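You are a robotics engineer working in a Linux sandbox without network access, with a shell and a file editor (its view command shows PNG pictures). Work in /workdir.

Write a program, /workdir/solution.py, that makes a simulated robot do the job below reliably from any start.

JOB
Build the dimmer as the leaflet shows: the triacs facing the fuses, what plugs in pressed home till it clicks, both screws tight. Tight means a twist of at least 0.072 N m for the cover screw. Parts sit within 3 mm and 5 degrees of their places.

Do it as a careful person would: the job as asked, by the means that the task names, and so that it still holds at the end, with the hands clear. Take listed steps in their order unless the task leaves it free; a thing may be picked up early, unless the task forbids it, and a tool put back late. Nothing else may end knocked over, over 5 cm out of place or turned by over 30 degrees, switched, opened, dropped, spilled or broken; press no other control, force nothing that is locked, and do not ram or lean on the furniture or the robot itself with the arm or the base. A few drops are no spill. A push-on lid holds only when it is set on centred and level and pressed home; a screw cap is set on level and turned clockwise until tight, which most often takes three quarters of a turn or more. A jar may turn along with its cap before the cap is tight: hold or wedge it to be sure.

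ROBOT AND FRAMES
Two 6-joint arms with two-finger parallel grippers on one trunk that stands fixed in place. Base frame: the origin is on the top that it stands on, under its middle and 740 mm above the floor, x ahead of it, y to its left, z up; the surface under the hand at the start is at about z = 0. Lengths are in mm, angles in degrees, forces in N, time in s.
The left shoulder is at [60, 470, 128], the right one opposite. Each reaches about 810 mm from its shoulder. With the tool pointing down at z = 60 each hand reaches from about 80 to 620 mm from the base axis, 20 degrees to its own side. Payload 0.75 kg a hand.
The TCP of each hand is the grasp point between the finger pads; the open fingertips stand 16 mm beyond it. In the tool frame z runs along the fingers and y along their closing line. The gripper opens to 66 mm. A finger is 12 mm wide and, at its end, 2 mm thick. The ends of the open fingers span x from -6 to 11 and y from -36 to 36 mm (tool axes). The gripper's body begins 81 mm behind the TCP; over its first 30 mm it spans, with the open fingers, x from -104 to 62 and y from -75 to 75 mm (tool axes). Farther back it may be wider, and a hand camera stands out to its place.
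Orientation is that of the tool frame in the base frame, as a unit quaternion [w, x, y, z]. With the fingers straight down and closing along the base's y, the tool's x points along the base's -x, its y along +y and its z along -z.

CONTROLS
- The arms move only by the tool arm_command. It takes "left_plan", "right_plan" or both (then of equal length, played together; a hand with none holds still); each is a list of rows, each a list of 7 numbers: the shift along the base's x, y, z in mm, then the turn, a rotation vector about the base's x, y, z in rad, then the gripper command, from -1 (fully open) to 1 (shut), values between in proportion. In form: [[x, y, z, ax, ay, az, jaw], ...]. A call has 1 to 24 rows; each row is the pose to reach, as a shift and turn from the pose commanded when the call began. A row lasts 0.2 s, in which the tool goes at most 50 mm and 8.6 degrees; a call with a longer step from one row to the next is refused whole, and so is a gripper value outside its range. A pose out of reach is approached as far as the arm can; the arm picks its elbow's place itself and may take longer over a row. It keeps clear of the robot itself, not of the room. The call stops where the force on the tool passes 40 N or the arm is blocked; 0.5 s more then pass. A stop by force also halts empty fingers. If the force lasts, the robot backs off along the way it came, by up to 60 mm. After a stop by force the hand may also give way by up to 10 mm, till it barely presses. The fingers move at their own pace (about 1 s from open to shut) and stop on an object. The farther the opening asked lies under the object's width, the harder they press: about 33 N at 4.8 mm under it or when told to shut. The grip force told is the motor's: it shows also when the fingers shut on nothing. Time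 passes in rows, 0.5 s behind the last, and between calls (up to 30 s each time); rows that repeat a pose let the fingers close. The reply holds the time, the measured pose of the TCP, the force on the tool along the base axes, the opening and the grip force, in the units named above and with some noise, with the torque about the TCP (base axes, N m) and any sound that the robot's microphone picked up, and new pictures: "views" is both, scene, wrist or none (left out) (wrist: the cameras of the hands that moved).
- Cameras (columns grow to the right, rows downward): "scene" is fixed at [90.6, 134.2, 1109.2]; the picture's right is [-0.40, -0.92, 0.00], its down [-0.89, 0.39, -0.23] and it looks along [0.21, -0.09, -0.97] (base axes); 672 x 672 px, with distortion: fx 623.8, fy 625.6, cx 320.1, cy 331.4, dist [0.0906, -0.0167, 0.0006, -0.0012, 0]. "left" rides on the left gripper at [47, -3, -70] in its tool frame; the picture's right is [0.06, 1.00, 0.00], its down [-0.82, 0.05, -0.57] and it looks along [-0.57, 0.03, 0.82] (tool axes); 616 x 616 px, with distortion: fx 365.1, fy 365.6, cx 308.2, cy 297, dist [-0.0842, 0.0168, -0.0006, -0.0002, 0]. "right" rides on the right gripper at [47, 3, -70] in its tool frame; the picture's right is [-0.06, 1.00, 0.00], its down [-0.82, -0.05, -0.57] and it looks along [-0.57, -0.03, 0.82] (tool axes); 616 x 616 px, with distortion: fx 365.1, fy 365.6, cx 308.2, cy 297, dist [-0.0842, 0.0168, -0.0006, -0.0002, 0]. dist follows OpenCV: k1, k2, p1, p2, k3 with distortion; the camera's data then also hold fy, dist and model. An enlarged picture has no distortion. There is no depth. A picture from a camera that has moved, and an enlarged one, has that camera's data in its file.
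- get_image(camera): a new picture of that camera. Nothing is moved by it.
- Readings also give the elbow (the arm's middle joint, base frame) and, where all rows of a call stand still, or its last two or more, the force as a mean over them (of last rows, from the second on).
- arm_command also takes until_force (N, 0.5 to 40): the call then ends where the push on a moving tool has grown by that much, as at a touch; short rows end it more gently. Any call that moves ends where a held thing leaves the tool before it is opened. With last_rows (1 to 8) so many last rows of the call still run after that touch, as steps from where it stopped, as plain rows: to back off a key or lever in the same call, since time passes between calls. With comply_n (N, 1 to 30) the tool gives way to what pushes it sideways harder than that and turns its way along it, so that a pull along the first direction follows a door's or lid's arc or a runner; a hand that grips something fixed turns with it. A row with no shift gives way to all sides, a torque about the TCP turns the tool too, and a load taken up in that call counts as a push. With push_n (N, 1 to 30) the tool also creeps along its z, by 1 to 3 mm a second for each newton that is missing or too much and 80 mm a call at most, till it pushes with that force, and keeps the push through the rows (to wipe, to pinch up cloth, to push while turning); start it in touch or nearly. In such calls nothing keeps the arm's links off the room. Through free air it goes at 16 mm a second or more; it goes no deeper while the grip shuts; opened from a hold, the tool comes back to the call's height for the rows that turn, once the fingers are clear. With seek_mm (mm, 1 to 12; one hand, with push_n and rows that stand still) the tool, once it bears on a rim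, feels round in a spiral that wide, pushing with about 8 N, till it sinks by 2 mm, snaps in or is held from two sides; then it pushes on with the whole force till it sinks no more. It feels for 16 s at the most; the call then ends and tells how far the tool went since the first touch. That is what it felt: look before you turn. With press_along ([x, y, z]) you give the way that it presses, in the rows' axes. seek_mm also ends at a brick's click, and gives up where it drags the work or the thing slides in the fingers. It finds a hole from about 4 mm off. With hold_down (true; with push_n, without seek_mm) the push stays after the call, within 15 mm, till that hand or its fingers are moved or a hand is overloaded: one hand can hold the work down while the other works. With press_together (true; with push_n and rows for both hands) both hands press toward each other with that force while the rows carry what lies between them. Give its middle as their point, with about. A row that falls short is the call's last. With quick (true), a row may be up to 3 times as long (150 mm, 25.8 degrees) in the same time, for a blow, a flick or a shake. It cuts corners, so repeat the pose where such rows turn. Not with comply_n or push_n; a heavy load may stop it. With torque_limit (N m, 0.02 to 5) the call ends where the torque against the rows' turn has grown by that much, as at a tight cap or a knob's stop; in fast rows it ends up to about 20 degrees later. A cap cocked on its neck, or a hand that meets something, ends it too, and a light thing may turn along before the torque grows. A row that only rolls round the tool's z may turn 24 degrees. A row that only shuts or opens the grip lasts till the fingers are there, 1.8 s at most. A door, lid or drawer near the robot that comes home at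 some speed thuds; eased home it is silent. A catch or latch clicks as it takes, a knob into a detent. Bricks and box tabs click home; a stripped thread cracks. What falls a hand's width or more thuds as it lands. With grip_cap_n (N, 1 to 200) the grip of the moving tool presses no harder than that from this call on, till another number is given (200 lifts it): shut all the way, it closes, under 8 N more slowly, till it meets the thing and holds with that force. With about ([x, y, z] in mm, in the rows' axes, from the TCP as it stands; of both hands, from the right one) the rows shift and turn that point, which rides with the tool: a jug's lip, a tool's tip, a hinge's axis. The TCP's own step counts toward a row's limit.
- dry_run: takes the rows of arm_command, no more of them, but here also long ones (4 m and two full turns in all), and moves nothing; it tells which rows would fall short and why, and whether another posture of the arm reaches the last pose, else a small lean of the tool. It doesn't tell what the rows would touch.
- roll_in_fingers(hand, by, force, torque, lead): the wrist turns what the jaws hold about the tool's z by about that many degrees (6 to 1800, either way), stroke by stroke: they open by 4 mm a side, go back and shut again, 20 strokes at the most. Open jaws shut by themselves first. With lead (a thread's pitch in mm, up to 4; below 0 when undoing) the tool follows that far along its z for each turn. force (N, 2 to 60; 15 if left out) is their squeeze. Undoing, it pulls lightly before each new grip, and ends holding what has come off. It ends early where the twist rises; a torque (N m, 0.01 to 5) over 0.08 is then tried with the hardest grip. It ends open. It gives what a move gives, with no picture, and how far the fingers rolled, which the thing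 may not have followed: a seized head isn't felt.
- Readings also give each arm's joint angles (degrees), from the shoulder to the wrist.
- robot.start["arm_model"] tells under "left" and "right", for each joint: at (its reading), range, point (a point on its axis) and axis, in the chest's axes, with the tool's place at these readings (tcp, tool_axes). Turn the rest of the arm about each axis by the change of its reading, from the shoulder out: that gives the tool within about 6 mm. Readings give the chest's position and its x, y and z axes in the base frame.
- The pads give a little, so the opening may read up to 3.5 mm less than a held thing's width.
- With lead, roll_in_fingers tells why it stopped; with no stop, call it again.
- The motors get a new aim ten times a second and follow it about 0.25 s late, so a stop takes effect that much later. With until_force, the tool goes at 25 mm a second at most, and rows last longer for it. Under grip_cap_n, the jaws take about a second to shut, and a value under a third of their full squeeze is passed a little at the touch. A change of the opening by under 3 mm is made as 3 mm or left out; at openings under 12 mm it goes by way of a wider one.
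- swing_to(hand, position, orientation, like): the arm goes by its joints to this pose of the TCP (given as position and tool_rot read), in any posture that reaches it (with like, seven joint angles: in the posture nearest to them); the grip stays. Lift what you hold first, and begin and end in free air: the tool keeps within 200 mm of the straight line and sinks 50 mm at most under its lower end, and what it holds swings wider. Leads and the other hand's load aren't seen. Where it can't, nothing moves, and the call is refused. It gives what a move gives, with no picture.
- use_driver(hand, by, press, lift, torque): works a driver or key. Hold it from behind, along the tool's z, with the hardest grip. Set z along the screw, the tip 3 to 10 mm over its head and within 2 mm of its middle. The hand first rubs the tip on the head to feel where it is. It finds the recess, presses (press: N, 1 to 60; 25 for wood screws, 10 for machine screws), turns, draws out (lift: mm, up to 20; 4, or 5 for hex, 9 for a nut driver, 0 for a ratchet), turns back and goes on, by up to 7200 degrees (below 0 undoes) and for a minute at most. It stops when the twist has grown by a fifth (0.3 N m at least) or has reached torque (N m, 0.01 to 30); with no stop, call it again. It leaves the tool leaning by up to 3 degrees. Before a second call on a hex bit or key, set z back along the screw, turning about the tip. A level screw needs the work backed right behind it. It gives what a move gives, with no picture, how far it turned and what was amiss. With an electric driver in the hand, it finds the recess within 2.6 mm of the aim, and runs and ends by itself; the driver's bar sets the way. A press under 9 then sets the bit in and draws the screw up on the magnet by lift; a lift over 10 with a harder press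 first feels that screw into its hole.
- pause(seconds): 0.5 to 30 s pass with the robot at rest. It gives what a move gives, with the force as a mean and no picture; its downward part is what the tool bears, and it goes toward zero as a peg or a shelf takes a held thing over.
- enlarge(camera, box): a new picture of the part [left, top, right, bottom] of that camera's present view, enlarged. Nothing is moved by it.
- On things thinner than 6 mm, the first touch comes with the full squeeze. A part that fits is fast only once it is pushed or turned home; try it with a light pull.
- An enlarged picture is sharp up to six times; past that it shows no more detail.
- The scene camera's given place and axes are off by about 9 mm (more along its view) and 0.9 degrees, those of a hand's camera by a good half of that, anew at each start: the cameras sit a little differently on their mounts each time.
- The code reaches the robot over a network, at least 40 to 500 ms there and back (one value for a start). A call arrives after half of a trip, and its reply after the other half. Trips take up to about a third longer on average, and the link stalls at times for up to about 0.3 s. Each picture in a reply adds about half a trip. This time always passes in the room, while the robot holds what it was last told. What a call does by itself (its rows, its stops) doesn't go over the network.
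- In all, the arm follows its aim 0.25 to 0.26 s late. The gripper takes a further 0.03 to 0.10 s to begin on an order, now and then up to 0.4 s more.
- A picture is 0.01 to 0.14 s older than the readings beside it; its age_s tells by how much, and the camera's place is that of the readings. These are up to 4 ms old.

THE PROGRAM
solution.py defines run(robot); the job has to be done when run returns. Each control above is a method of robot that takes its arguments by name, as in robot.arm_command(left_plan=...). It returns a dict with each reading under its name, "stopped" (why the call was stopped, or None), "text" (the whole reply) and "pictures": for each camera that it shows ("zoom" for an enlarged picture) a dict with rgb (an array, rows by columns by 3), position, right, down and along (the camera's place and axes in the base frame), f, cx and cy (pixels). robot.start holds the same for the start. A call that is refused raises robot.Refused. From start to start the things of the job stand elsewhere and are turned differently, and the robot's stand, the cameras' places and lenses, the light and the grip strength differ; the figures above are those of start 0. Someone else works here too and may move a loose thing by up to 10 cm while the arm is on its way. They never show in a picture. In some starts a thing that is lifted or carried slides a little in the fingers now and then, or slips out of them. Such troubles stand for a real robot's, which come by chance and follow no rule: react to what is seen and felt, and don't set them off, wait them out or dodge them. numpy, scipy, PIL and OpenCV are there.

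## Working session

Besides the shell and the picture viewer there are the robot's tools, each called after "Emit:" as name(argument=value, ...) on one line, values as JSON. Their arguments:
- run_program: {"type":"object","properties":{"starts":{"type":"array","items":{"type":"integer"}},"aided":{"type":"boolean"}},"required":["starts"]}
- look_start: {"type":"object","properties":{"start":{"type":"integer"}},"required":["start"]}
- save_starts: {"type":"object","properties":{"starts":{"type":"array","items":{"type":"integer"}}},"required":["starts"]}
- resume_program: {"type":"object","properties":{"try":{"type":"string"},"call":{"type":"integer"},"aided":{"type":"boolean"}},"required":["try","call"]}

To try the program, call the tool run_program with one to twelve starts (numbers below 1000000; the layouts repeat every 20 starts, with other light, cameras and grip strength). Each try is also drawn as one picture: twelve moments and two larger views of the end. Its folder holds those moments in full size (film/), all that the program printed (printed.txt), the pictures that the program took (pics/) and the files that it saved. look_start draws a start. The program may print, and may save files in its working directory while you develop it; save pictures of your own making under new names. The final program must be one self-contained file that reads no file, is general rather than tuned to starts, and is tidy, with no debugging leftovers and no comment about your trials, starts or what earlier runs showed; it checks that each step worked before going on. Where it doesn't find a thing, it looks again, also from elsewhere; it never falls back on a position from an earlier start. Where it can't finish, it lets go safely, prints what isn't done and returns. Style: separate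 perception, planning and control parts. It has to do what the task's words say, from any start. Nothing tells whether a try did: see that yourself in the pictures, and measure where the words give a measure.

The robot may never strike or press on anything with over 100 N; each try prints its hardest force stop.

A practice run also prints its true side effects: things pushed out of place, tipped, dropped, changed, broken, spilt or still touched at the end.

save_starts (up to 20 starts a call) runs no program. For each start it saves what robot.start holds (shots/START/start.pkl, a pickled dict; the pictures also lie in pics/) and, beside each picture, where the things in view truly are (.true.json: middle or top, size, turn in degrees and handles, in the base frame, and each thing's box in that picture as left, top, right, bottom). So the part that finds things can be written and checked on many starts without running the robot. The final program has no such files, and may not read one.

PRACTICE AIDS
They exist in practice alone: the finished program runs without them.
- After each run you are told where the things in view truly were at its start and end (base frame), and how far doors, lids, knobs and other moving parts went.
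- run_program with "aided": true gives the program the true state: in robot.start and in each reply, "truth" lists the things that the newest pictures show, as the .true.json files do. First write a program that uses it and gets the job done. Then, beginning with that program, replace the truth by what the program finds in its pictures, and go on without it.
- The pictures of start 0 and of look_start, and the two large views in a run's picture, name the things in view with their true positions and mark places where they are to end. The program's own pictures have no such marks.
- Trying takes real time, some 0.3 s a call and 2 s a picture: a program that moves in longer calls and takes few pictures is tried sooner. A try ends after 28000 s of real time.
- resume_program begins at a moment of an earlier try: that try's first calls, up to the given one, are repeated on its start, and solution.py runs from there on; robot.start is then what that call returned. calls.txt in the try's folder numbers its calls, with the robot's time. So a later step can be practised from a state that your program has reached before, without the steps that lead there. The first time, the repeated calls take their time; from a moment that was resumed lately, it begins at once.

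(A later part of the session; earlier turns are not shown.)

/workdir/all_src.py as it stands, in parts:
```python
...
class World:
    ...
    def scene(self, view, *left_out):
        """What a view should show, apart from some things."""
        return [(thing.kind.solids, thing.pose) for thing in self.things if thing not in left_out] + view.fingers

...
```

Emit:
run_program(starts=[141,143,144,145,146,147,148,149,150,151,155,159])

```text
start 141: the program ran to its end; ended at 2393 s after 951 calls; force stops 0; side effects: none; picture: runs/058_start141/film.png
truly, at the start (base frame, mm): dimmer board middle [496.0, -35.0, 31.0], turned -100.0 degrees; ring choke middle [362.0, 445.0, 7.0], turned 19.0 degrees; ring choke middle [199.0, 325.0, 7.0], turned -94.0 degrees; dimmer cover middle [471.0, 459.0, 41.0], turned -93.0 degrees; cartridge fuse middle [194.0, 506.0, 11.0], turned -90.0 degrees; triac module middle [195.0, 418.0, 9.0], turned -17.0 degrees; yellow capacitor middle [293.0, -78.0, 6.0], turned -26.0 degrees; terminal block middle [273.0, 24.0, 7.0], turned 66.0 degrees; black knob middle [192.0, 196.0, 9.0], turned -23.0 degrees; cover screw middle [383.0, 75.0, 3.0], turned 28.0 degrees; cartridge fuse middle [238.0, 506.0, 11.0], turned -90.0 degrees; triac module middle [192.0, 266.0, 9.0], turned -40.0 degrees; yellow capacitor middle [68.0, -76.0, 6.0], turned 10.0 degrees; terminal block middle [226.0, 100.0, 7.0], turned -112.0 degrees; black knob middle [373.0, -8.0, 9.0], turned -11.0 degrees; cover screw middle [467.0, 306.0, 3.0], turned 156.0 degrees
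truly, at the end (base frame, mm): dimmer board middle [367.0, 218.0, 47.0], turned -89.0 degrees; dimmer cover middle [367.0, 217.0, 48.0], turned -89.0 degrees; terminal block middle [280.0, 263.0, 19.0], turned -89.0 degrees; black knob middle [316.0, 264.0, 73.0], turned -50.0 degrees; cover screw middle [366.0, 297.0, 57.0], turned 145.0 degrees; terminal block middle [282.0, 169.0, 19.0], turned -89.0 degrees; black knob middle [318.0, 170.0, 73.0], turned 144.0 degrees; cover screw middle [369.0, 137.0, 57.0], turned -178.0 degrees; triac test rig middle [375.0, -500.0, 30.0], turned -90.0 degrees; fuse rest middle [246.0, 515.0, 5.0], turned -90.0 degrees; green plug middle [280.0, -343.0, 6.0], turned -90.0 degrees; green lead middle [378.0, -324.0, 3.0]; green plug middle [280.0, -305.0, 6.0], turned -90.0 degrees; blue plug middle [280.0, -266.0, 6.0], turned -90.0 degrees; blue lead middle [378.0, -247.0, 3.0]; blue plug middle [280.0, -228.0, 6.0], turned -90.0 degrees
Could not 1 fit the board yet: the board is not where it was.
Could not 1 fit the board yet: the board is not in the hand as it should be.
Could not 1 fit the board yet: the board is not in the hand as it should be.
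Could not 1 fit the board yet: the board is not in the hand as it should be.
Could not 1 fit the board yet: the board is not in the hand as it should be.
The dimmer is built.

start 143: the program ran to its end; ended at 97 s after 66 calls; force stops 0; side effects: none; picture: runs/058_start143/film.png
truly, at the start (base frame, mm): dimmer board middle [433.0, 9.0, 31.0], turned -180.0 degrees; ring choke middle [226.0, 225.0, 7.0], turned 87.0 degrees; ring choke middle [266.0, 361.0, 7.0], turned -111.0 degrees; dimmer cover middle [495.0, 447.0, 41.0], turned -90.0 degrees; cartridge fuse middle [285.0, 494.0, 11.0], turned -69.0 degrees; triac module middle [329.0, 433.0, 9.0], turned -58.0 degrees; yellow capacitor middle [238.0, 306.0, 6.0], turned 85.0 degrees; terminal block middle [143.0, 153.0, 7.0], turned -36.0 degrees; black knob middle [120.0, 49.0, 9.0], turned -82.0 degrees; cover screw middle [200.0, 163.0, 3.0], turned 167.0 degrees; cartridge fuse middle [326.0, 510.0, 11.0], turned -69.0 degrees; triac module middle [268.0, 425.0, 9.0], turned -147.0 degrees; yellow capacitor middle [270.0, 6.0, 6.0], turned -47.0 degrees; terminal block middle [351.0, -111.0, 7.0], turned 24.0 degrees; black knob middle [217.0, 115.0, 9.0], turned 84.0 degrees; cover screw middle [514.0, -144.0, 3.0], turned -41.0 degrees
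truly, at the end (base frame, mm): dimmer board middle [433.0, 9.0, 31.0], turned -180.0 degrees; ring choke middle [226.0, 225.0, 7.0], turned 87.0 degrees; ring choke middle [266.0, 361.0, 7.0], turned -111.0 degrees; dimmer cover middle [495.0, 447.0, 41.0], turned -90.0 degrees; cartridge fuse middle [285.0, 494.0, 11.0], turned -69.0 degrees; triac module middle [329.0, 433.0, 9.0], turned -58.0 degrees; yellow capacitor middle [238.0, 306.0, 6.0], turned 85.0 degrees; terminal block middle [143.0, 153.0, 7.0], turned -36.0 degrees; black knob middle [120.0, 49.0, 9.0], turned -82.0 degrees; cover screw middle [200.0, 163.0, 3.0], turned 167.0 degrees; cartridge fuse middle [326.0, 510.0, 11.0], turned -69.0 degrees; triac module middle [268.0, 425.0, 9.0], turned -147.0 degrees; yellow capacitor middle [270.0, 6.0, 6.0], turned -47.0 degrees; terminal block middle [351.0, -111.0, 7.0], turned 24.0 degrees; black knob middle [217.0, 115.0, 9.0], turned 84.0 degrees; cover screw middle [514.0, -144.0, 3.0], turned -41.0 degrees
Could not 0 find the parts yet: the base is not to be seen.
Could not 0 find the parts yet: the base is not to be seen.
Could not 0 find the parts yet: the base is not to be seen.
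Could not 0 find the parts yet: the base is not to be seen.
Could not 0 find the parts yet: the base is not to be seen.
Could not 0 find the parts yet: the base is not to be seen.
Could not 0 find the parts yet: the base is not to be seen.
Could not 0 find the parts yet: the base is not to be seen.
Not done: 0 find the parts, 1 fit the board, 2 fit the fuse, 3 fit the fuse, 4 fit the choke, 5 fit the choke, 6 fit the capacitor, 7 fit the capacitor, 8 fit the relay, 9 fit the triac, 10 fit the triac, 11 fit the terminal block, 12 fit the terminal block, 13 fit the cover, 14 fit the screw, 15 fit the screw, 16 run the screw down, 17 run the screw down, 18 tighten the screw, 19 tighten the screw, 20 put the screwdriver back, 21 fit the knob, 22 fit the knob.

start 144: the program ran to its end; ended at 1945 s after 882 calls; force stops 0; side effects: rig black lead a was pushed out of place; picture: runs/058_start144/film.png
truly, at the start (base frame, mm): dimmer board middle [490.0, -27.0, 31.0], turned -92.0 degrees; ring choke middle [312.0, 409.0, 7.0], turned -157.0 degrees; ring choke middle [234.0, 271.0, 7.0], turned -6.0 degrees; dimmer cover middle [518.0, 476.0, 41.0], turned -88.0 degrees; cartridge fuse middle [365.0, 434.0, 11.0], turned -106.0 degrees; triac module middle [210.0, 510.0, 9.0], turned 180.0 degrees; yellow capacitor middle [162.0, 250.0, 6.0], turned -131.0 degrees; terminal block middle [343.0, -74.0, 7.0], turned -97.0 degrees; black knob middle [370.0, -13.0, 9.0], turned 127.0 degrees; cover screw middle [498.0, 319.0, 3.0], turned 18.0 degrees; cartridge fuse middle [407.0, 422.0, 11.0], turned -106.0 degrees; triac module middle [252.0, 71.0, 9.0], turned -115.0 degrees; yellow capacitor middle [89.0, -21.0, 6.0], turned -113.0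 degrees; terminal block middle [289.0, -20.0, 7.0], turned -45.0 degrees; black knob middle [482.0, 110.0, 9.0], turned 12.0 degrees; cover screw middle [341.0, 53.0, 3.0], turned -132.0 degrees
truly, at the end (base frame, mm): dimmer cover middle [370.0, 215.0, 48.0], turned -90.0 degrees; terminal block middle [283.0, 168.0, 19.0], turned -90.0 degrees; black knob middle [321.0, 168.0, 73.0], turned -134.0 degrees; terminal block middle [283.0, 262.0, 19.0], turned -90.0 degrees; black knob middle [320.0, 262.0, 73.0], turned 114.0 degrees; cover screw middle [370.0, 135.0, 57.0], turned 1.0 degrees; triac test rig middle [375.0, -500.0, 30.0], turned -90.0 degrees; fuse rest middle [385.0, 429.0, 5.0], turned -106.0 degrees; green plug middle [280.0, -343.0, 6.0], turned -90.0 degrees; green lead middle [378.0, -324.0, 3.0]; green plug middle [280.0, -305.0, 6.0], turned -90.0 degrees; red thumb nut middle [403.0, 730.0, 51.0], turned -90.0 degrees; blue plug middle [280.0, -266.0, 6.0], turned -90.0 degrees; blue lead middle [378.0, -247.0, 3.0]; scrap tray middle [235.0, 695.0, 11.0], turned -90.0 degrees; blue plug middle [280.0, -228.0, 6.0], turned -90.0 degrees
Could not 6 fit the capacitor yet: the capacitor is not where it was.
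Could not 15 fit the screw yet: the fingers missed the screw.
Could not 15 fit the screw yet: the screw is not where it was.
The dimmer is built.

start 145: the program ran to its end; ended at 2031 s after 868 calls; force stops 0; side effects: none; picture: runs/058_start145/film.png
truly, at the start (base frame, mm): dimmer board middle [489.0, -50.0, 31.0], turned -89.0 degrees; ring choke middle [132.0, 279.0, 7.0], turned -9.0 degrees; ring choke middle [328.0, 466.0, 7.0], turned 137.0 degrees; dimmer cover middle [501.0, 437.0, 41.0], turned -89.0 degrees; cartridge fuse middle [317.0, 534.0, 11.0], turned -86.0 degrees; triac module middle [301.0, 363.0, 9.0], turned 68.0 degrees; yellow capacitor middle [349.0, 60.0, 6.0], turned -6.0 degrees; terminal block middle [225.0, 221.0, 7.0], turned 123.0 degrees; black knob middle [269.0, 78.0, 9.0], turned 175.0 degrees; cover screw middle [491.0, 124.0, 3.0], turned -99.0 degrees; cartridge fuse middle [361.0, 537.0, 11.0], turned -86.0 degrees; triac module middle [232.0, 382.0, 9.0], turned 103.0 degrees; yellow capacitor middle [193.0, 155.0, 6.0], turned 45.0 degrees; terminal block middle [331.0, -106.0, 7.0], turned -35.0 degrees; black knob middle [104.0, 39.0, 9.0], turned -165.0 degrees; cover screw middle [392.0, -10.0, 3.0], turned 30.0 degrees
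truly, at the end (base frame, mm): dimmer cover middle [370.0, 215.0, 48.0], turned -90.0 degrees; terminal block middle [283.0, 263.0, 19.0], turned -90.0 degrees; black knob middle [320.0, 263.0, 73.0], turned 86.0 degrees; cover screw middle [369.0, 136.0, 57.0], turned 152.0 degrees; terminal block middle [282.0, 169.0, 19.0], turned -90.0 degrees; black knob middle [320.0, 169.0, 73.0], turned -13.0 degrees; cover screw middle [370.0, 296.0, 57.0], turned 133.0 degrees; triac test rig middle [375.0, -500.0, 30.0], turned -90.0 degrees; fuse rest middle [338.0, 535.0, 5.0], turned -86.0 degrees; green plug middle [280.0, -343.0, 6.0], turned -90.0 degrees; green lead middle [378.0, -324.0, 3.0]; green plug middle [280.0, -305.0, 6.0], turned -90.0 degrees; blue plug middle [280.0, -266.0, 6.0], turned -90.0 degrees; blue lead middle [378.0, -247.0, 3.0]; blue plug middle [280.0, -228.0, 6.0], turned -90.0 degrees; dimmer chassis middle [355.0, 216.0, 29.0], turned -90.0 degrees
The dimmer is built.

start 146: the program ran to its end; ended at 703 s after 297 calls; force stops 0; side effects: none; picture: runs/058_start146/film.png
truly, at the start (base frame, mm): dimmer board middle [476.0, -38.0, 31.0], turned -2.0 degrees; ring choke middle [216.0, 250.0, 7.0], turned 174.0 degrees; ring choke middle [195.0, 458.0, 7.0], turned 51.0 degrees; dimmer cover middle [491.0, 442.0, 41.0], turned -93.0 degrees; cartridge fuse middle [300.0, 421.0, 11.0], turned -107.0 degrees; triac module middle [330.0, 552.0, 9.0], turned -21.0 degrees; yellow capacitor middle [119.0, 135.0, 6.0], turned -152.0 degrees; terminal block middle [412.0, 62.0, 7.0], turned -120.0 degrees; black knob middle [171.0, 214.0, 9.0], turned 107.0 degrees; cover screw middle [368.0, 347.0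, 3.0], turned -161.0 degrees; cartridge fuse middle [342.0, 408.0, 11.0], turned -107.0 degrees; triac module middle [281.0, 50.0, 9.0], turned -38.0 degrees; yellow capacitor middle [201.0, -137.0, 6.0], turned 145.0 degrees; terminal block middle [279.0, -57.0, 7.0], turned 47.0 degrees; black knob middle [221.0, -79.0, 9.0], turned 79.0 degrees; cover screw middle [310.0, 353.0, 3.0], turned 110.0 degrees
truly, at the end (base frame, mm): dimmer board middle [368.0, 216.0, 47.0], turned -88.0 degrees; ring choke middle [216.0, 250.0, 7.0], turned 174.0 degrees; ring choke middle [195.0, 458.0, 7.0], turned 51.0 degrees; dimmer cover middle [491.0, 442.0, 41.0], turned -93.0 degrees; cartridge fuse middle [344.0, 262.0, 27.0], turned 93.0 degrees; triac module middle [330.0, 552.0, 9.0], turned -21.0 degrees; yellow capacitor middle [119.0, 135.0, 6.0], turned -152.0 degrees; terminal block middle [412.0, 62.0, 7.0], turned -120.0 degrees; black knob middle [171.0, 214.0, 9.0], turned 107.0 degrees; cover screw middle [368.0, 347.0, 3.0], turned -161.0 degrees; cartridge fuse middle [187.0, 69.0, 5.0], turned 104.0 degrees; triac module middle [281.0, 50.0, 9.0], turned -38.0 degrees; yellow capacitor middle [201.0, -137.0, 6.0], turned 145.0 degrees; terminal block middle [279.0, -57.0, 7.0], turned 47.0 degrees; black knob middle [221.0, -79.0, 9.0], turned 79.0 degrees; cover screw middle [310.0, 353.0, 3.0], turned 110.0 degrees
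Could not 2 fit the fuse yet: the fuse does not click.
Could not 2 fit the fuse yet: the fuse is not in the hand as it should be.
Could not 2 fit the fuse yet: the fuse is not where it was.
Could not 3 fit the fuse yet: the fuse is not where it was.
Could not 3 fit the fuse yet: the fuse is not where it was.
Could not 3 fit the fuse yet: the fuse is not where it was.
Could not 3 fit the fuse yet: the fuse is not where it was.
Could not 3 fit the fuse yet: there is no way to take the fuse.
Could not 3 fit the fuse yet: there is no way to take the fuse.
Could not 3 fit the fuse yet: the fuse is not where it was.
Could not 3 fit the fuse yet: the fuse is not where it was.
Not done: 3 fit the fuse, 4 fit the choke, 5 fit the choke, 6 fit the capacitor, 7 fit the capacitor, 8 fit the relay, 9 fit the triac, 10 fit the triac, 11 fit the terminal block, 12 fit the terminal block, 13 fit the cover, 14 fit the screw, 15 fit the screw, 16 run the screw down, 17 run the screw down, 18 tighten the screw, 19 tighten the screw, 20 put the screwdriver back, 21 fit the knob, 22 fit the knob.

start 147: the program ran to its end; ended at 1796 s after 811 calls; force stops 0; side effects: none; picture: runs/058_start147/film.png
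truly, at the start (base frame, mm): dimmer board middle [378.0, -62.0, 31.0], turned 141.0 degrees; ring choke middle [267.0, 353.0, 7.0], turned 79.0 degrees; ring choke middle [317.0, 314.0, 7.0], turned 57.0 degrees; dimmer cover middle [447.0, 412.0, 41.0], turned -93.0 degrees; cartridge fuse middle [250.0, 417.0, 11.0], turned -53.0 degrees; triac module middle [89.0, 309.0, 9.0], turned -45.0 degrees; yellow capacitor middle [175.0, 108.0, 6.0], turned -98.0 degrees; terminal block middle [125.0, 111.0, 7.0], turned -137.0 degrees; black knob middle [146.0, 176.0, 9.0], turned 110.0 degrees; cover screw middle [195.0, 160.0, 3.0], turned 63.0 degrees; cartridge fuse middle [285.0, 444.0, 11.0], turned -53.0 degrees; triac module middle [438.0, 270.0, 9.0], turned -90.0 degrees; yellow capacitor middle [256.0, 301.0, 6.0], turned 102.0 degrees; terminal block middle [134.0, 63.0, 7.0], turned 17.0 degrees; black knob middle [153.0, -35.0, 9.0], turned -179.0 degrees; cover screw middle [438.0, 84.0, 3.0], turned 99.0 degrees
truly, at the end (base frame, mm): dimmer cover middle [320.0, 165.0, 48.0], turned -90.0 degrees; terminal block middle [233.0, 212.0, 19.0], turned -90.0 degrees; black knob middle [271.0, 212.0, 73.0], turned 31.0 degrees; cover screw middle [320.0, 245.0, 57.0], turned -173.0 degrees; terminal block middle [233.0, 118.0, 19.0], turned -90.0 degrees; black knob middle [271.0, 118.0, 73.0], turned 39.0 degrees; cover screw middle [320.0, 85.0, 57.0], turned 153.0 degrees; triac test rig middle [325.0, -550.0, 30.0], turned -90.0 degrees; fuse rest middle [268.0, 430.0, 5.0], turned -53.0 degrees; green lead middle [328.0, -374.0, 3.0]; green plug middle [230.0, -393.0, 6.0], turned -90.0 degrees; green plug middle [230.0, -355.0, 6.0], turned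 -90.0 degrees; blue lead middle [328.0, -297.0, 3.0]; blue plug middle [230.0, -316.0, 6.0], turned -90.0 degrees; wiring chart middle [624.0, -550.0, 133.0], turned -90.0 degrees; blue plug middle [230.0, -278.0, 6.0], turned -90.0 degrees
Could not 13 fit the cover yet: the cover is not where it was.
The dimmer is built.

start 148: the program ran to its end; ended at 1898 s after 850 calls; force stops 0; side effects: none; picture: runs/058_start148/film.png
truly, at the start (base frame, mm): dimmer board middle [490.0, -33.0, 31.0], turned -80.0 degrees; ring choke middle [293.0, 419.0, 7.0], turned -27.0 degrees; ring choke middle [243.0, 347.0, 7.0], turned -150.0 degrees; dimmer cover middle [495.0, 462.0, 41.0], turned -97.0 degrees; cartridge fuse middle [299.0, 494.0, 11.0], turned -77.0 degrees; triac module middle [128.0, 274.0, 9.0], turned -95.0 degrees; yellow capacitor middle [273.0, 0.0, 6.0], turned -44.0 degrees; terminal block middle [306.0, -60.0, 7.0], turned -141.0 degrees; black knob middle [379.0, -74.0, 9.0], turned 20.0 degrees; cover screw middle [182.0, 263.0, 3.0], turned -161.0 degrees; cartridge fuse middle [341.0, 504.0, 11.0], turned -77.0 degrees; triac module middle [193.0, 213.0, 9.0], turned -141.0 degrees; yellow capacitor middle [376.0, 33.0, 6.0], turned 74.0 degrees; terminal block middle [160.0, 140.0, 7.0], turned 160.0 degrees; black knob middle [206.0, 31.0, 9.0], turned 111.0 degrees; cover screw middle [248.0, 114.0, 3.0], turned 53.0 degrees
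truly, at the end (base frame, mm): dimmer board middle [369.0, 216.0, 47.0], turned -89.0 degrees; dimmer cover middle [369.0, 215.0, 48.0], turned -90.0 degrees; terminal block middle [282.0, 262.0, 19.0], turned -90.0 degrees; black knob middle [320.0, 168.0, 73.0], turned -64.0 degrees; cover screw middle [368.0, 296.0, 57.0], turned -173.0 degrees; terminal block middle [282.0, 168.0, 19.0], turned -90.0 degrees; black knob middle [319.0, 262.0, 73.0], turned 65.0 degrees; cover screw middle [370.0, 136.0, 57.0], turned -167.0 degrees; triac test rig middle [375.0, -500.0, 30.0], turned -90.0 degrees; fuse rest middle [320.0, 498.0, 5.0], turned -77.0 degrees; green plug middle [280.0, -343.0, 6.0], turned -90.0 degrees; green lead middle [378.0, -324.0, 3.0]; green plug middle [280.0, -305.0, 6.0], turned -90.0 degrees; red thumb nut middle [403.0, 730.0, 51.0], turned -90.0 degrees; blue plug middle [280.0, -266.0, 6.0], turned -90.0 degrees; blue lead middle [378.0, -247.0, 3.0]
Could not 10 fit the triac yet: the triac does not click.
The dimmer is built.

start 149: the program ran to its end; ended at 1941 s after 906 calls; force stops 0; side effects: none; picture: runs/058_start149/film.png
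truly, at the start (base frame, mm): dimmer board middle [465.0, -19.0, 31.0], turned -70.0 degrees; ring choke middle [202.0, 412.0, 7.0], turned 0.0 degrees; ring choke middle [199.0, 180.0, 7.0], turned -111.0 degrees; dimmer cover middle [487.0, 443.0, 41.0], turned -93.0 degrees; cartridge fuse middle [182.0, 503.0, 11.0], turned -70.0 degrees; triac module middle [169.0, 247.0, 9.0], turned 111.0 degrees; yellow capacitor middle [480.0, 145.0, 6.0], turned -84.0 degrees; terminal block middle [321.0, 42.0, 7.0], turned -45.0 degrees; black knob middle [154.0, 66.0, 9.0], turned 138.0 degrees; cover screw middle [251.0, 387.0, 3.0], turned 180.0 degrees; cartridge fuse middle [224.0, 518.0, 11.0], turned -70.0 degrees; triac module middle [353.0, 499.0, 9.0], turned -154.0 degrees; yellow capacitor middle [217.0, 81.0, 6.0], turned 134.0 degrees; terminal block middle [138.0, -25.0, 7.0], turned 139.0 degrees; black knob middle [228.0, -36.0, 9.0], turned -50.0 degrees; cover screw middle [504.0, 303.0, 3.0], turned 36.0 degrees
truly, at the end (base frame, mm): dimmer board middle [370.0, 216.0, 47.0], turned -90.0 degrees; dimmer cover middle [369.0, 215.0, 49.0], turned -90.0 degrees; terminal block middle [283.0, 168.0, 19.0], turned -90.0 degrees; black knob middle [154.0, 66.0, 9.0], turned 138.0 degrees; cover screw middle [370.0, 295.0, 62.0], turned 151.0 degrees; terminal block middle [283.0, 262.0, 19.0], turned -90.0 degrees; black knob middle [228.0, -36.0, 9.0], turned -50.0 degrees; cover screw middle [495.0, 393.0, 4.0], turned -158.0 degrees; triac test rig middle [375.0, -500.0, 30.0], turned -90.0 degrees; fuse rest middle [230.0, 519.0, 5.0], turned -69.0 degrees; green plug middle [280.0, -343.0, 6.0], turned -90.0 degrees; green lead middle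 [378.0, -324.0, 3.0]; green plug middle [280.0, -305.0, 6.0], turned -90.0 degrees; blue plug middle [280.0, -266.0, 6.0], turned -90.0 degrees; red thumb nut middle [403.0, 730.0, 51.0], turned -90.0 degrees; blue lead middle [378.0, -247.0, 3.0]
Could not 2 fit the fuse yet: the fuse does not click.
Could not 14 fit the screw yet: the fingers missed the screw.
Could not 14 fit the screw yet: the fingers missed the screw.
Could not 14 fit the screw yet: the fingers missed the screw.
Could not 14 fit the screw yet: the fingers missed the screw.
Could not 14 fit the screw yet: the fingers missed the screw.
Could not 14 fit the screw yet: the fingers missed the screw.
Could not 14 fit the screw yet: the fingers missed the screw.
Could not 15 fit the screw yet: the fingers missed the screw.
Could not 15 fit the screw yet: the fingers missed the screw.
Could not 15 fit the screw yet: the fingers missed the screw.
Could not 15 fit the screw yet: the fingers missed the screw.
Could not 15 fit the screw yet: the fingers missed the screw.
Could not 15 fit the screw yet: the fingers missed the screw.
Could not 15 fit the screw yet: the fingers missed the screw.
Could not 15 fit the screw yet: the fingers missed the screw.
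Not done: 15 fit the screw, 16 run the screw down, 17 run the screw down, 18 tighten the screw, 19 tighten the screw, 20 put the screwdriver back, 21 fit the knob, 22 fit the knob.

start 150: the program ran to its end; ended at 36 s after 26 calls; force stops 0; side effects: none; picture: runs/058_start150/film.png
truly, at the start (base frame, mm): dimmer board middle [452.0, -46.0, 31.0], turned -86.0 degrees; ring choke middle [352.0, 435.0, 7.0], turned -148.0 degrees; ring choke middle [235.0, 312.0, 7.0], turned 60.0 degrees; dimmer cover middle [491.0, 445.0, 41.0], turned -94.0 degrees; cartridge fuse middle [301.0, 489.0, 11.0], turned -74.0 degrees; triac module middle [149.0, 305.0, 9.0], turned -77.0 degrees; yellow capacitor middle [179.0, 9.0, 6.0], turned 174.0 degrees; terminal block middle [294.0, 75.0, 7.0], turned -59.0 degrees; black knob middle [316.0, 1.0, 9.0], turned 162.0 degrees; cover screw middle [380.0, 353.0, 3.0], turned 25.0 degrees; cartridge fuse middle [344.0, 501.0, 11.0], turned -74.0 degrees; triac module middle [250.0, 483.0, 9.0], turned -1.0 degrees; yellow capacitor middle [592.0, 3.0, 6.0], turned -40.0 degrees; terminal block middle [502.0, 99.0, 7.0], turned -70.0 degrees; black knob middle [111.0, -116.0, 9.0], turned 32.0 degrees; cover screw middle [166.0, 118.0, 3.0], turned 104.0 degrees
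truly, at the end (base frame, mm): dimmer board middle [452.0, -46.0, 31.0], turned -86.0 degrees; ring choke middle [352.0, 435.0, 7.0], turned -148.0 degrees; ring choke middle [235.0, 312.0, 7.0], turned 60.0 degrees; dimmer cover middle [491.0, 445.0, 41.0], turned -94.0 degrees; cartridge fuse middle [301.0, 489.0, 11.0], turned -74.0 degrees; triac module middle [149.0, 305.0, 9.0], turned -77.0 degrees; yellow capacitor middle [179.0, 9.0, 6.0], turned 174.0 degrees; terminal block middle [294.0, 75.0, 7.0], turned -59.0 degrees; black knob middle [316.0, 1.0, 9.0], turned 162.0 degrees; cover screw middle [380.0, 353.0, 3.0], turned 25.0 degrees; cartridge fuse middle [344.0, 501.0, 11.0], turned -74.0 degrees; triac module middle [250.0, 483.0, 9.0], turned -1.0 degrees; yellow capacitor middle [592.0, 3.0, 6.0], turned -40.0 degrees; terminal block middle [502.0, 99.0, 7.0], turned -70.0 degrees; black knob middle [111.0, -116.0, 9.0], turned 32.0 degrees; cover screw middle [166.0, 118.0, 3.0], turned 104.0 degrees
Could not 0 find the parts yet: stopped in row 17 (right hand): the arm was blocked; the commanded pose is now the measured one.
Could not 0 find the parts yet: the arm fell short.
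Could not 0 find the parts yet: the arm fell short.
Could not 0 find the parts yet: the arm fell short.
Could not 0 find the parts yet: the arm fell short.
Could not 0 find the parts yet: the arm fell short.
Could not 0 find the parts yet: the arm fell short.
Could not 0 find the parts yet: the arm fell short.
Not done: 0 find the parts, 1 fit the board, 2 fit the fuse, 3 fit the fuse, 4 fit the choke, 5 fit the choke, 6 fit the capacitor, 7 fit the capacitor, 8 fit the relay, 9 fit the triac, 10 fit the triac, 11 fit the terminal block, 12 fit the terminal block, 13 fit the cover, 14 fit the screw, 15 fit the screw, 16 run the screw down, 17 run the screw down, 18 tighten the screw, 19 tighten the screw, 20 put the screwdriver back, 21 fit the knob, 22 fit the knob.

start 151: the program ran to its end; ended at 1993 s after 1030 calls; force stops 0; side effects: none; picture: runs/058_start151/film.png
truly, at the start (base frame, mm): dimmer board middle [456.0, -66.0, 31.0], turned -86.0 degrees; ring choke middle [334.0, 398.0, 7.0], turned 122.0 degrees; ring choke middle [53.0, 346.0, 7.0], turned -24.0 degrees; dimmer cover middle [445.0, 397.0, 41.0], turned -90.0 degrees; cartridge fuse middle [244.0, 484.0, 11.0], turned -99.0 degrees; triac module middle [148.0, 14.0, 9.0], turned 94.0 degrees; yellow capacitor middle [265.0, 13.0, 6.0], turned -45.0 degrees; terminal block middle [220.0, -17.0, 7.0], turned -108.0 degrees; black knob middle [254.0, -95.0, 9.0], turned -49.0 degrees; cover screw middle [311.0, -25.0, 3.0], turned -175.0 degrees; cartridge fuse middle [288.0, 478.0, 11.0], turned -99.0 degrees; triac module middle [236.0, 334.0, 9.0], turned 65.0 degrees; yellow capacitor middle [115.0, 148.0, 6.0], turned 135.0 degrees; terminal block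 middle [174.0, 130.0, 7.0], turned -173.0 degrees; black knob middle [37.0, -106.0, 9.0], turned 138.0 degrees; cover screw middle [437.0, 56.0, 3.0], turned -144.0 degrees
truly, at the end (base frame, mm): dimmer cover middle [317.0, 168.0, 48.0], turned -91.0 degrees; terminal block middle [231.0, 216.0, 19.0], turned -91.0 degrees; black knob middle [267.0, 122.0, 73.0], turned -114.0 degrees; cover screw middle [316.0, 88.0, 57.0], turned -31.0 degrees; terminal block middle [230.0, 122.0, 19.0], turned -91.0 degrees; black knob middle [268.0, 216.0, 73.0], turned 57.0 degrees; cover screw middle [318.0, 248.0, 57.0], turned -15.0 degrees; triac test rig middle [325.0, -550.0, 30.0], turned -90.0 degrees; fuse rest middle [263.0, 481.0, 5.0], turned -98.0 degrees; green lead middle [328.0, -374.0, 3.0]; green plug middle [230.0, -393.0, 6.0], turned -90.0 degrees; red thumb nut middle [353.0, 680.0, 51.0], turned -90.0 degrees; green plug middle [230.0, -355.0, 6.0], turned -90.0 degrees; blue lead middle [328.0, -297.0, 3.0]; blue plug middle [230.0, -316.0, 6.0], turned -90.0 degrees; blue plug middle [230.0, -278.0, 6.0], turned -90.0 degrees
Could not 15 fit the screw yet: the fingers missed the screw.
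The dimmer is built.

start 155: the program ran to its end; ended at 2292 s after 852 calls; force stops 0; side effects: none; picture: runs/058_start155/film.png
truly, at the start (base frame, mm): dimmer board middle [454.0, -123.0, 31.0], turned -2.0 degrees; ring choke middle [118.0, 150.0, 7.0], turned 155.0 degrees; ring choke middle [228.0, 326.0, 7.0], turned -53.0 degrees; dimmer cover middle [422.0, 416.0, 41.0], turned -178.0 degrees; cartridge fuse middle [227.0, 445.0, 11.0], turned -85.0 degrees; triac module middle [259.0, 381.0, 9.0], turned -130.0 degrees; yellow capacitor middle [286.0, -26.0, 6.0], turned -111.0 degrees; terminal block middle [152.0, 34.0, 7.0], turned 3.0 degrees; black knob middle [72.0, 97.0, 9.0], turned -25.0 degrees; cover screw middle [269.0, 296.0, 3.0], turned 114.0 degrees; cartridge fuse middle [271.0, 449.0, 11.0], turned -85.0 degrees; triac module middle [174.0, 312.0, 9.0], turned 13.0 degrees; yellow capacitor middle [151.0, 97.0, 6.0], turned 173.0 degrees; terminal block middle [401.0, -2.0, 7.0], turned 41.0 degrees; black knob middle [160.0, -122.0, 9.0], turned -17.0 degrees; cover screw middle [215.0, -8.0, 3.0], turned 116.0 degrees
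truly, at the end (base frame, mm): dimmer cover middle [320.0, 164.0, 48.0], turned -90.0 degrees; terminal block middle [233.0, 118.0, 19.0], turned -90.0 degrees; black knob middle [271.0, 118.0, 73.0], turned 79.0 degrees; cover screw middle [320.0, 245.0, 57.0], turned 129.0 degrees; terminal block middle [233.0, 212.0, 19.0], turned -90.0 degrees; black knob middle [270.0, 212.0, 73.0], turned 52.0 degrees; cover screw middle [320.0, 85.0, 57.0], turned 159.0 degrees; triac test rig middle [325.0, -550.0, 30.0], turned -90.0 degrees; fuse rest middle [248.0, 447.0, 5.0], turned -85.0 degrees; green lead middle [328.0, -374.0, 3.0]; green plug middle [230.0, -393.0, 6.0], turned -90.0 degrees; green plug middle [230.0, -355.0, 6.0], turned -90.0 degrees; blue lead middle [328.0, -297.0, 3.0]; blue plug middle [230.0, -316.0, 6.0], turned -90.0 degrees; scrap tray middle [185.0, 645.0, 11.0], turned -90.0 degrees; blue plug middle [230.0, -278.0, 6.0], turned -90.0 degrees
Could not 7 fit the capacitor yet: the capacitor is not where it was.
Could not 14 fit the screw yet: the fingers missed the screw.
The dimmer is built.

start 159: the program ran to its end; ended at 2388 s after 881 calls; force stops 0; side effects: none; picture: runs/058_start159/film.png
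truly, at the start (base frame, mm): dimmer board middle [438.0, -37.0, 31.0], turned -178.0 degrees; ring choke middle [312.0, 415.0, 7.0], turned -162.0 degrees; ring choke middle [218.0, 319.0, 7.0], turned -12.0 degrees; dimmer cover middle [445.0, 397.0, 41.0], turned -90.0 degrees; cartridge fuse middle [283.0, 472.0, 11.0], turned -64.0 degrees; triac module middle [89.0, 336.0, 9.0], turned -62.0 degrees; yellow capacitor middle [169.0, 125.0, 6.0], turned 131.0 degrees; terminal block middle [158.0, 297.0, 7.0], turned 71.0 degrees; black knob middle [120.0, -84.0, 9.0], turned 3.0 degrees; cover screw middle [220.0, -25.0, 3.0], turned -155.0 degrees; cartridge fuse middle [323.0, 492.0, 11.0], turned -64.0 degrees; triac module middle [334.0, 344.0, 9.0], turned 179.0 degrees; yellow capacitor middle [300.0, -126.0, 6.0], turned -79.0 degrees; terminal block middle [138.0, 241.0, 7.0], turned -12.0 degrees; black knob middle [230.0, 21.0, 9.0], turned 41.0 degrees; cover screw middle [296.0, -16.0, 3.0], turned 98.0 degrees
truly, at the end (base frame, mm): dimmer board middle [319.0, 166.0, 47.0], turned -89.0 degrees; dimmer cover middle [319.0, 166.0, 48.0], turned -90.0 degrees; terminal block middle [232.0, 118.0, 19.0], turned -90.0 degrees; black knob middle [270.0, 119.0, 73.0], turned -60.0 degrees; cover screw middle [318.0, 246.0, 57.0], turned 142.0 degrees; terminal block middle [231.0, 212.0, 19.0], turned -90.0 degrees; black knob middle [268.0, 213.0, 73.0], turned 175.0 degrees; cover screw middle [319.0, 86.0, 57.0], turned 127.0 degrees; triac test rig middle [325.0, -550.0, 30.0], turned -90.0 degrees; fuse rest middle [302.0, 482.0, 5.0], turned -64.0 degrees; green lead middle [328.0, -374.0, 3.0]; green plug middle [230.0, -393.0, 6.0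], turned -90.0 degrees; red thumb nut middle [353.0, 680.0, 51.0], turned -90.0 degrees; green plug middle [230.0, -355.0, 6.0], turned -90.0 degrees; blue lead middle [328.0, -297.0, 3.0]; blue plug middle [230.0, -316.0, 6.0], turned -90.0 degrees
Could not 15 fit the screw yet: the screw is not where it was.
Could not 15 fit the screw yet: the screw is not where it was.
The dimmer is built.
```

```bash
cd /workdir; cp -r src bak/src_1355; echo 150; cut -c1-330 runs/058_start150/log.txt | head -9; ./py -c "
import json,glob
for n in (150,143):
    print(open(f'/workdir/runs/058_start{n}/calls.txt').read()[:100])
"; ls runs/058_start150/pics runs/058_start150/film | tr '\n' ' '; echo; echo 149; ./lg 058_start149 "app |cand|dry_run|carrier|twist |unwind|    end|lowered" | sed -n '/STEP 14/,$p' | cut -c1-140 | head -34; for n in 144 151 155; do grep -B4 "fingers missed the screw" runs/058_start$n/log.txt | grep -v "app " | cut -c1-140; done
```

```text
150
[0|0] STEP 0 find the parts real 0 cpu 1
[1|5] arm_command stops so far: 1|stopped in row 17 (right hand): the arm was blocked; the commanded pose is now the measured one
[1|5] TROUBLE 0 find the parts stopped in row 17 (right hand): the arm was blocked; the commanded pose is now the measured one
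[2|6] arm_command stops so far: 1
[3|7] arm_command stops so far: 1
[4|8] arm_command right hand out of reach, approached as far as the arm can: row 1 (row 1: joint 3, 5 at its end (1 is at the shoulder); short by 20.0 mm and 0.0 degrees)|stops so far: 1
[4|8] TROUBLE 0 find the parts the arm fell short
[5|10] arm_command stops so far: 1
[6|11] arm_command stops so far: 1
1 4.6 s arm_command
2 5.9 s arm_command
3 7.2 s arm_command
4 8.4 s arm_command
5 9.7 s arm_command

1 1.4 s arm_command
2 3.1 s arm_command
3 3.2 s get_image
4 6.2 s arm_command
5 6.3 s get_image
6 10
runs/058_start150/film: 00_0s.png 01_6s.png 02_6s.png 03_11s.png 04_17s.png 05_17s.png 06_23s.png 07_23s.png 08_29s.png 09_36s.png 10_36s.png 11_36s.png  runs/058_start150/pics: 000_left.json 000_left.png 000_right.json 000_right.png 000_scene.json 000_scene.png 
149
[533|1226] STEP 14 fit the screw real 1163 cpu 78
[533|1226] MOVE left screw [509.67 308.38 4.63] cost 18 lean 0 0 [480. 400. 4.63]
[536|1233] measure screw 0.39 64 0.61 [-0.01 0. 1.35] [-0.04 -1.69 -0.16]
[538|1238] at grasp [-1.14 0.08 1.07 -0.09 -0.26 0.05] [-1.6 0. 2.5]
[539|1239] gripped 7.8 9 31.1
[544|1248] held screw 0.88 127 [-1.66 0.1 2.9 -0.01 0.01 -0.04] 7.8
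[549|1257] MOVE left screw [480. 400. 4.63] cost 34 lean 50 28 True
[553|1265] measure screw 0.46 89 0.75 [0. 0.01 0.34] [-7.03 0.61 -0.19]
[553|1265] MOVE left screw [472.97 400.61 4.63] cost 33 lean 50 28 True
[556|1270] measure screw 0.51 92 0.74 [0. -0. 0.44] [0.76 -0.25 -0.05]
[558|1274] at grasp [2.01 -0.28 0.1 0.11 0.58 0.43] [0.5 0.1 4.2]
[559|1276] gripped 0.0 9 24.0
[559|1276] TROUBLE 14 fit the screw the fingers missed the screw
[570|1296] seated 0.25 [-1.83 1.66 -0.21] 0.5
[573|1299] seated 0.26 [-0.23 -0.3 -0.1] 0.0
[573|1299] gone screw [473.72 400.36 4.63]
[573|1299] MOVE left screw [259.12 388.77 4.63] cost 2 lean 0 0 [360. 400. 4.63]
[577|1310] measure screw 0.56 71 0.65 [-0.02 -0.01 -0.37] [-1.24 0.59 0.1]
[579|1315] at grasp [0.33 0.02 0.64 -0.13 -0.09 0.14] [1.3 -0.2 2.8]
[580|1316] gripped 8.0 9 31.0
[584|1324] held screw 0.81 88 [-1.41 0.13 3.25 -0.02 -0.01 0.11] 8.0
[590|1334] MOVE left screw [360. 400. 4.63] cost 20 lean 50 28 True
[594|1344] measure screw 0.48 95 0.75 [0. -0. -2.07] [6.1 2.62 -0.16]
[594|1344] MOVE left screw [366.1 402.62 4.63] cost 21 lean 50 28 True
[597|1349] measure screw 0.51 92 0.71 [0.01 -0.02 2.87] [-0.18 -0.98 -0.11]
[599|1354] at grasp [-0.24 -0.2 0.56 -0.03 -0.11 -0.37] [-0.7 0.3 2.1]
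[600|1355] gripped 0.0 9 24.0
[600|1355] TROUBLE 14 fit the screw the fingers missed the screw
[610|1372] seated 0.26 [-1.76 1.38 -0.1] 0.5
[613|1375] seated 0.33 [0.14 0.04 0.03] 0.1
[613|1375] gone screw [365.92 401.65 4.63]
[613|1375] MOVE left screw [487.05 414.08 4.63] cost 16 lean 50 28 True
[617|1385] measure screw 0.45 87 0.77 [0. 0. 2.15] [-4.45 4.25 -0.18]
[617|1385] MOVE left screw [482.6 418.33 4.63] cost 16 lean 50 28 True
[570|1297]   at grasp [ 0.16  0.57  0.22 -0.25 -0.03 -0.02] [ 0.5 -1.2  1.8]
[571|1298]   gripped 0.0 9 22.5
[571|1298] TROUBLE 15 fit the screw the fingers missed the screw
[725|1341]   at grasp [-0.45 -1.29 -1.31  0.04  0.08  0.29] [ 0.3 -0.7  2.4]
[726|1342]   gripped 0.0 9 25.8
[726|1342] TROUBLE 15 fit the screw the fingers missed the screw
[530|1473]   at grasp [-0.04  1.02 -0.45 -0.31  0.01  0.15] [-0.5 -2.1  1.3]
[531|1475]   gripped 2.3 9 32.9
[531|1475] TROUBLE 14 fit the screw the fingers missed the screw
```

```bash
cd /workdir && ./py -c "
import cv2,numpy as np,glob
a=[cv2.resize(cv2.imread(f),(520,520)) for f in ['runs/058_start143/pics/003_scene.png' if glob.glob('runs/058_start143/pics/003_scene.png') else sorted(glob.glob('runs/058_start143/pics/*scene.png'))[1],'runs/058_start150/pics/000_scene.png']]
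b=cv2.imread(sorted(glob.glob('runs/058_start150/film/*'))[-1]); b=cv2.resize(b,(int(520*b.shape[1]/b.shape[0]),520))
cv2.imwrite('/tmp/a.png',np.hstack(a+[b]))"
```

```text
(no output)
```

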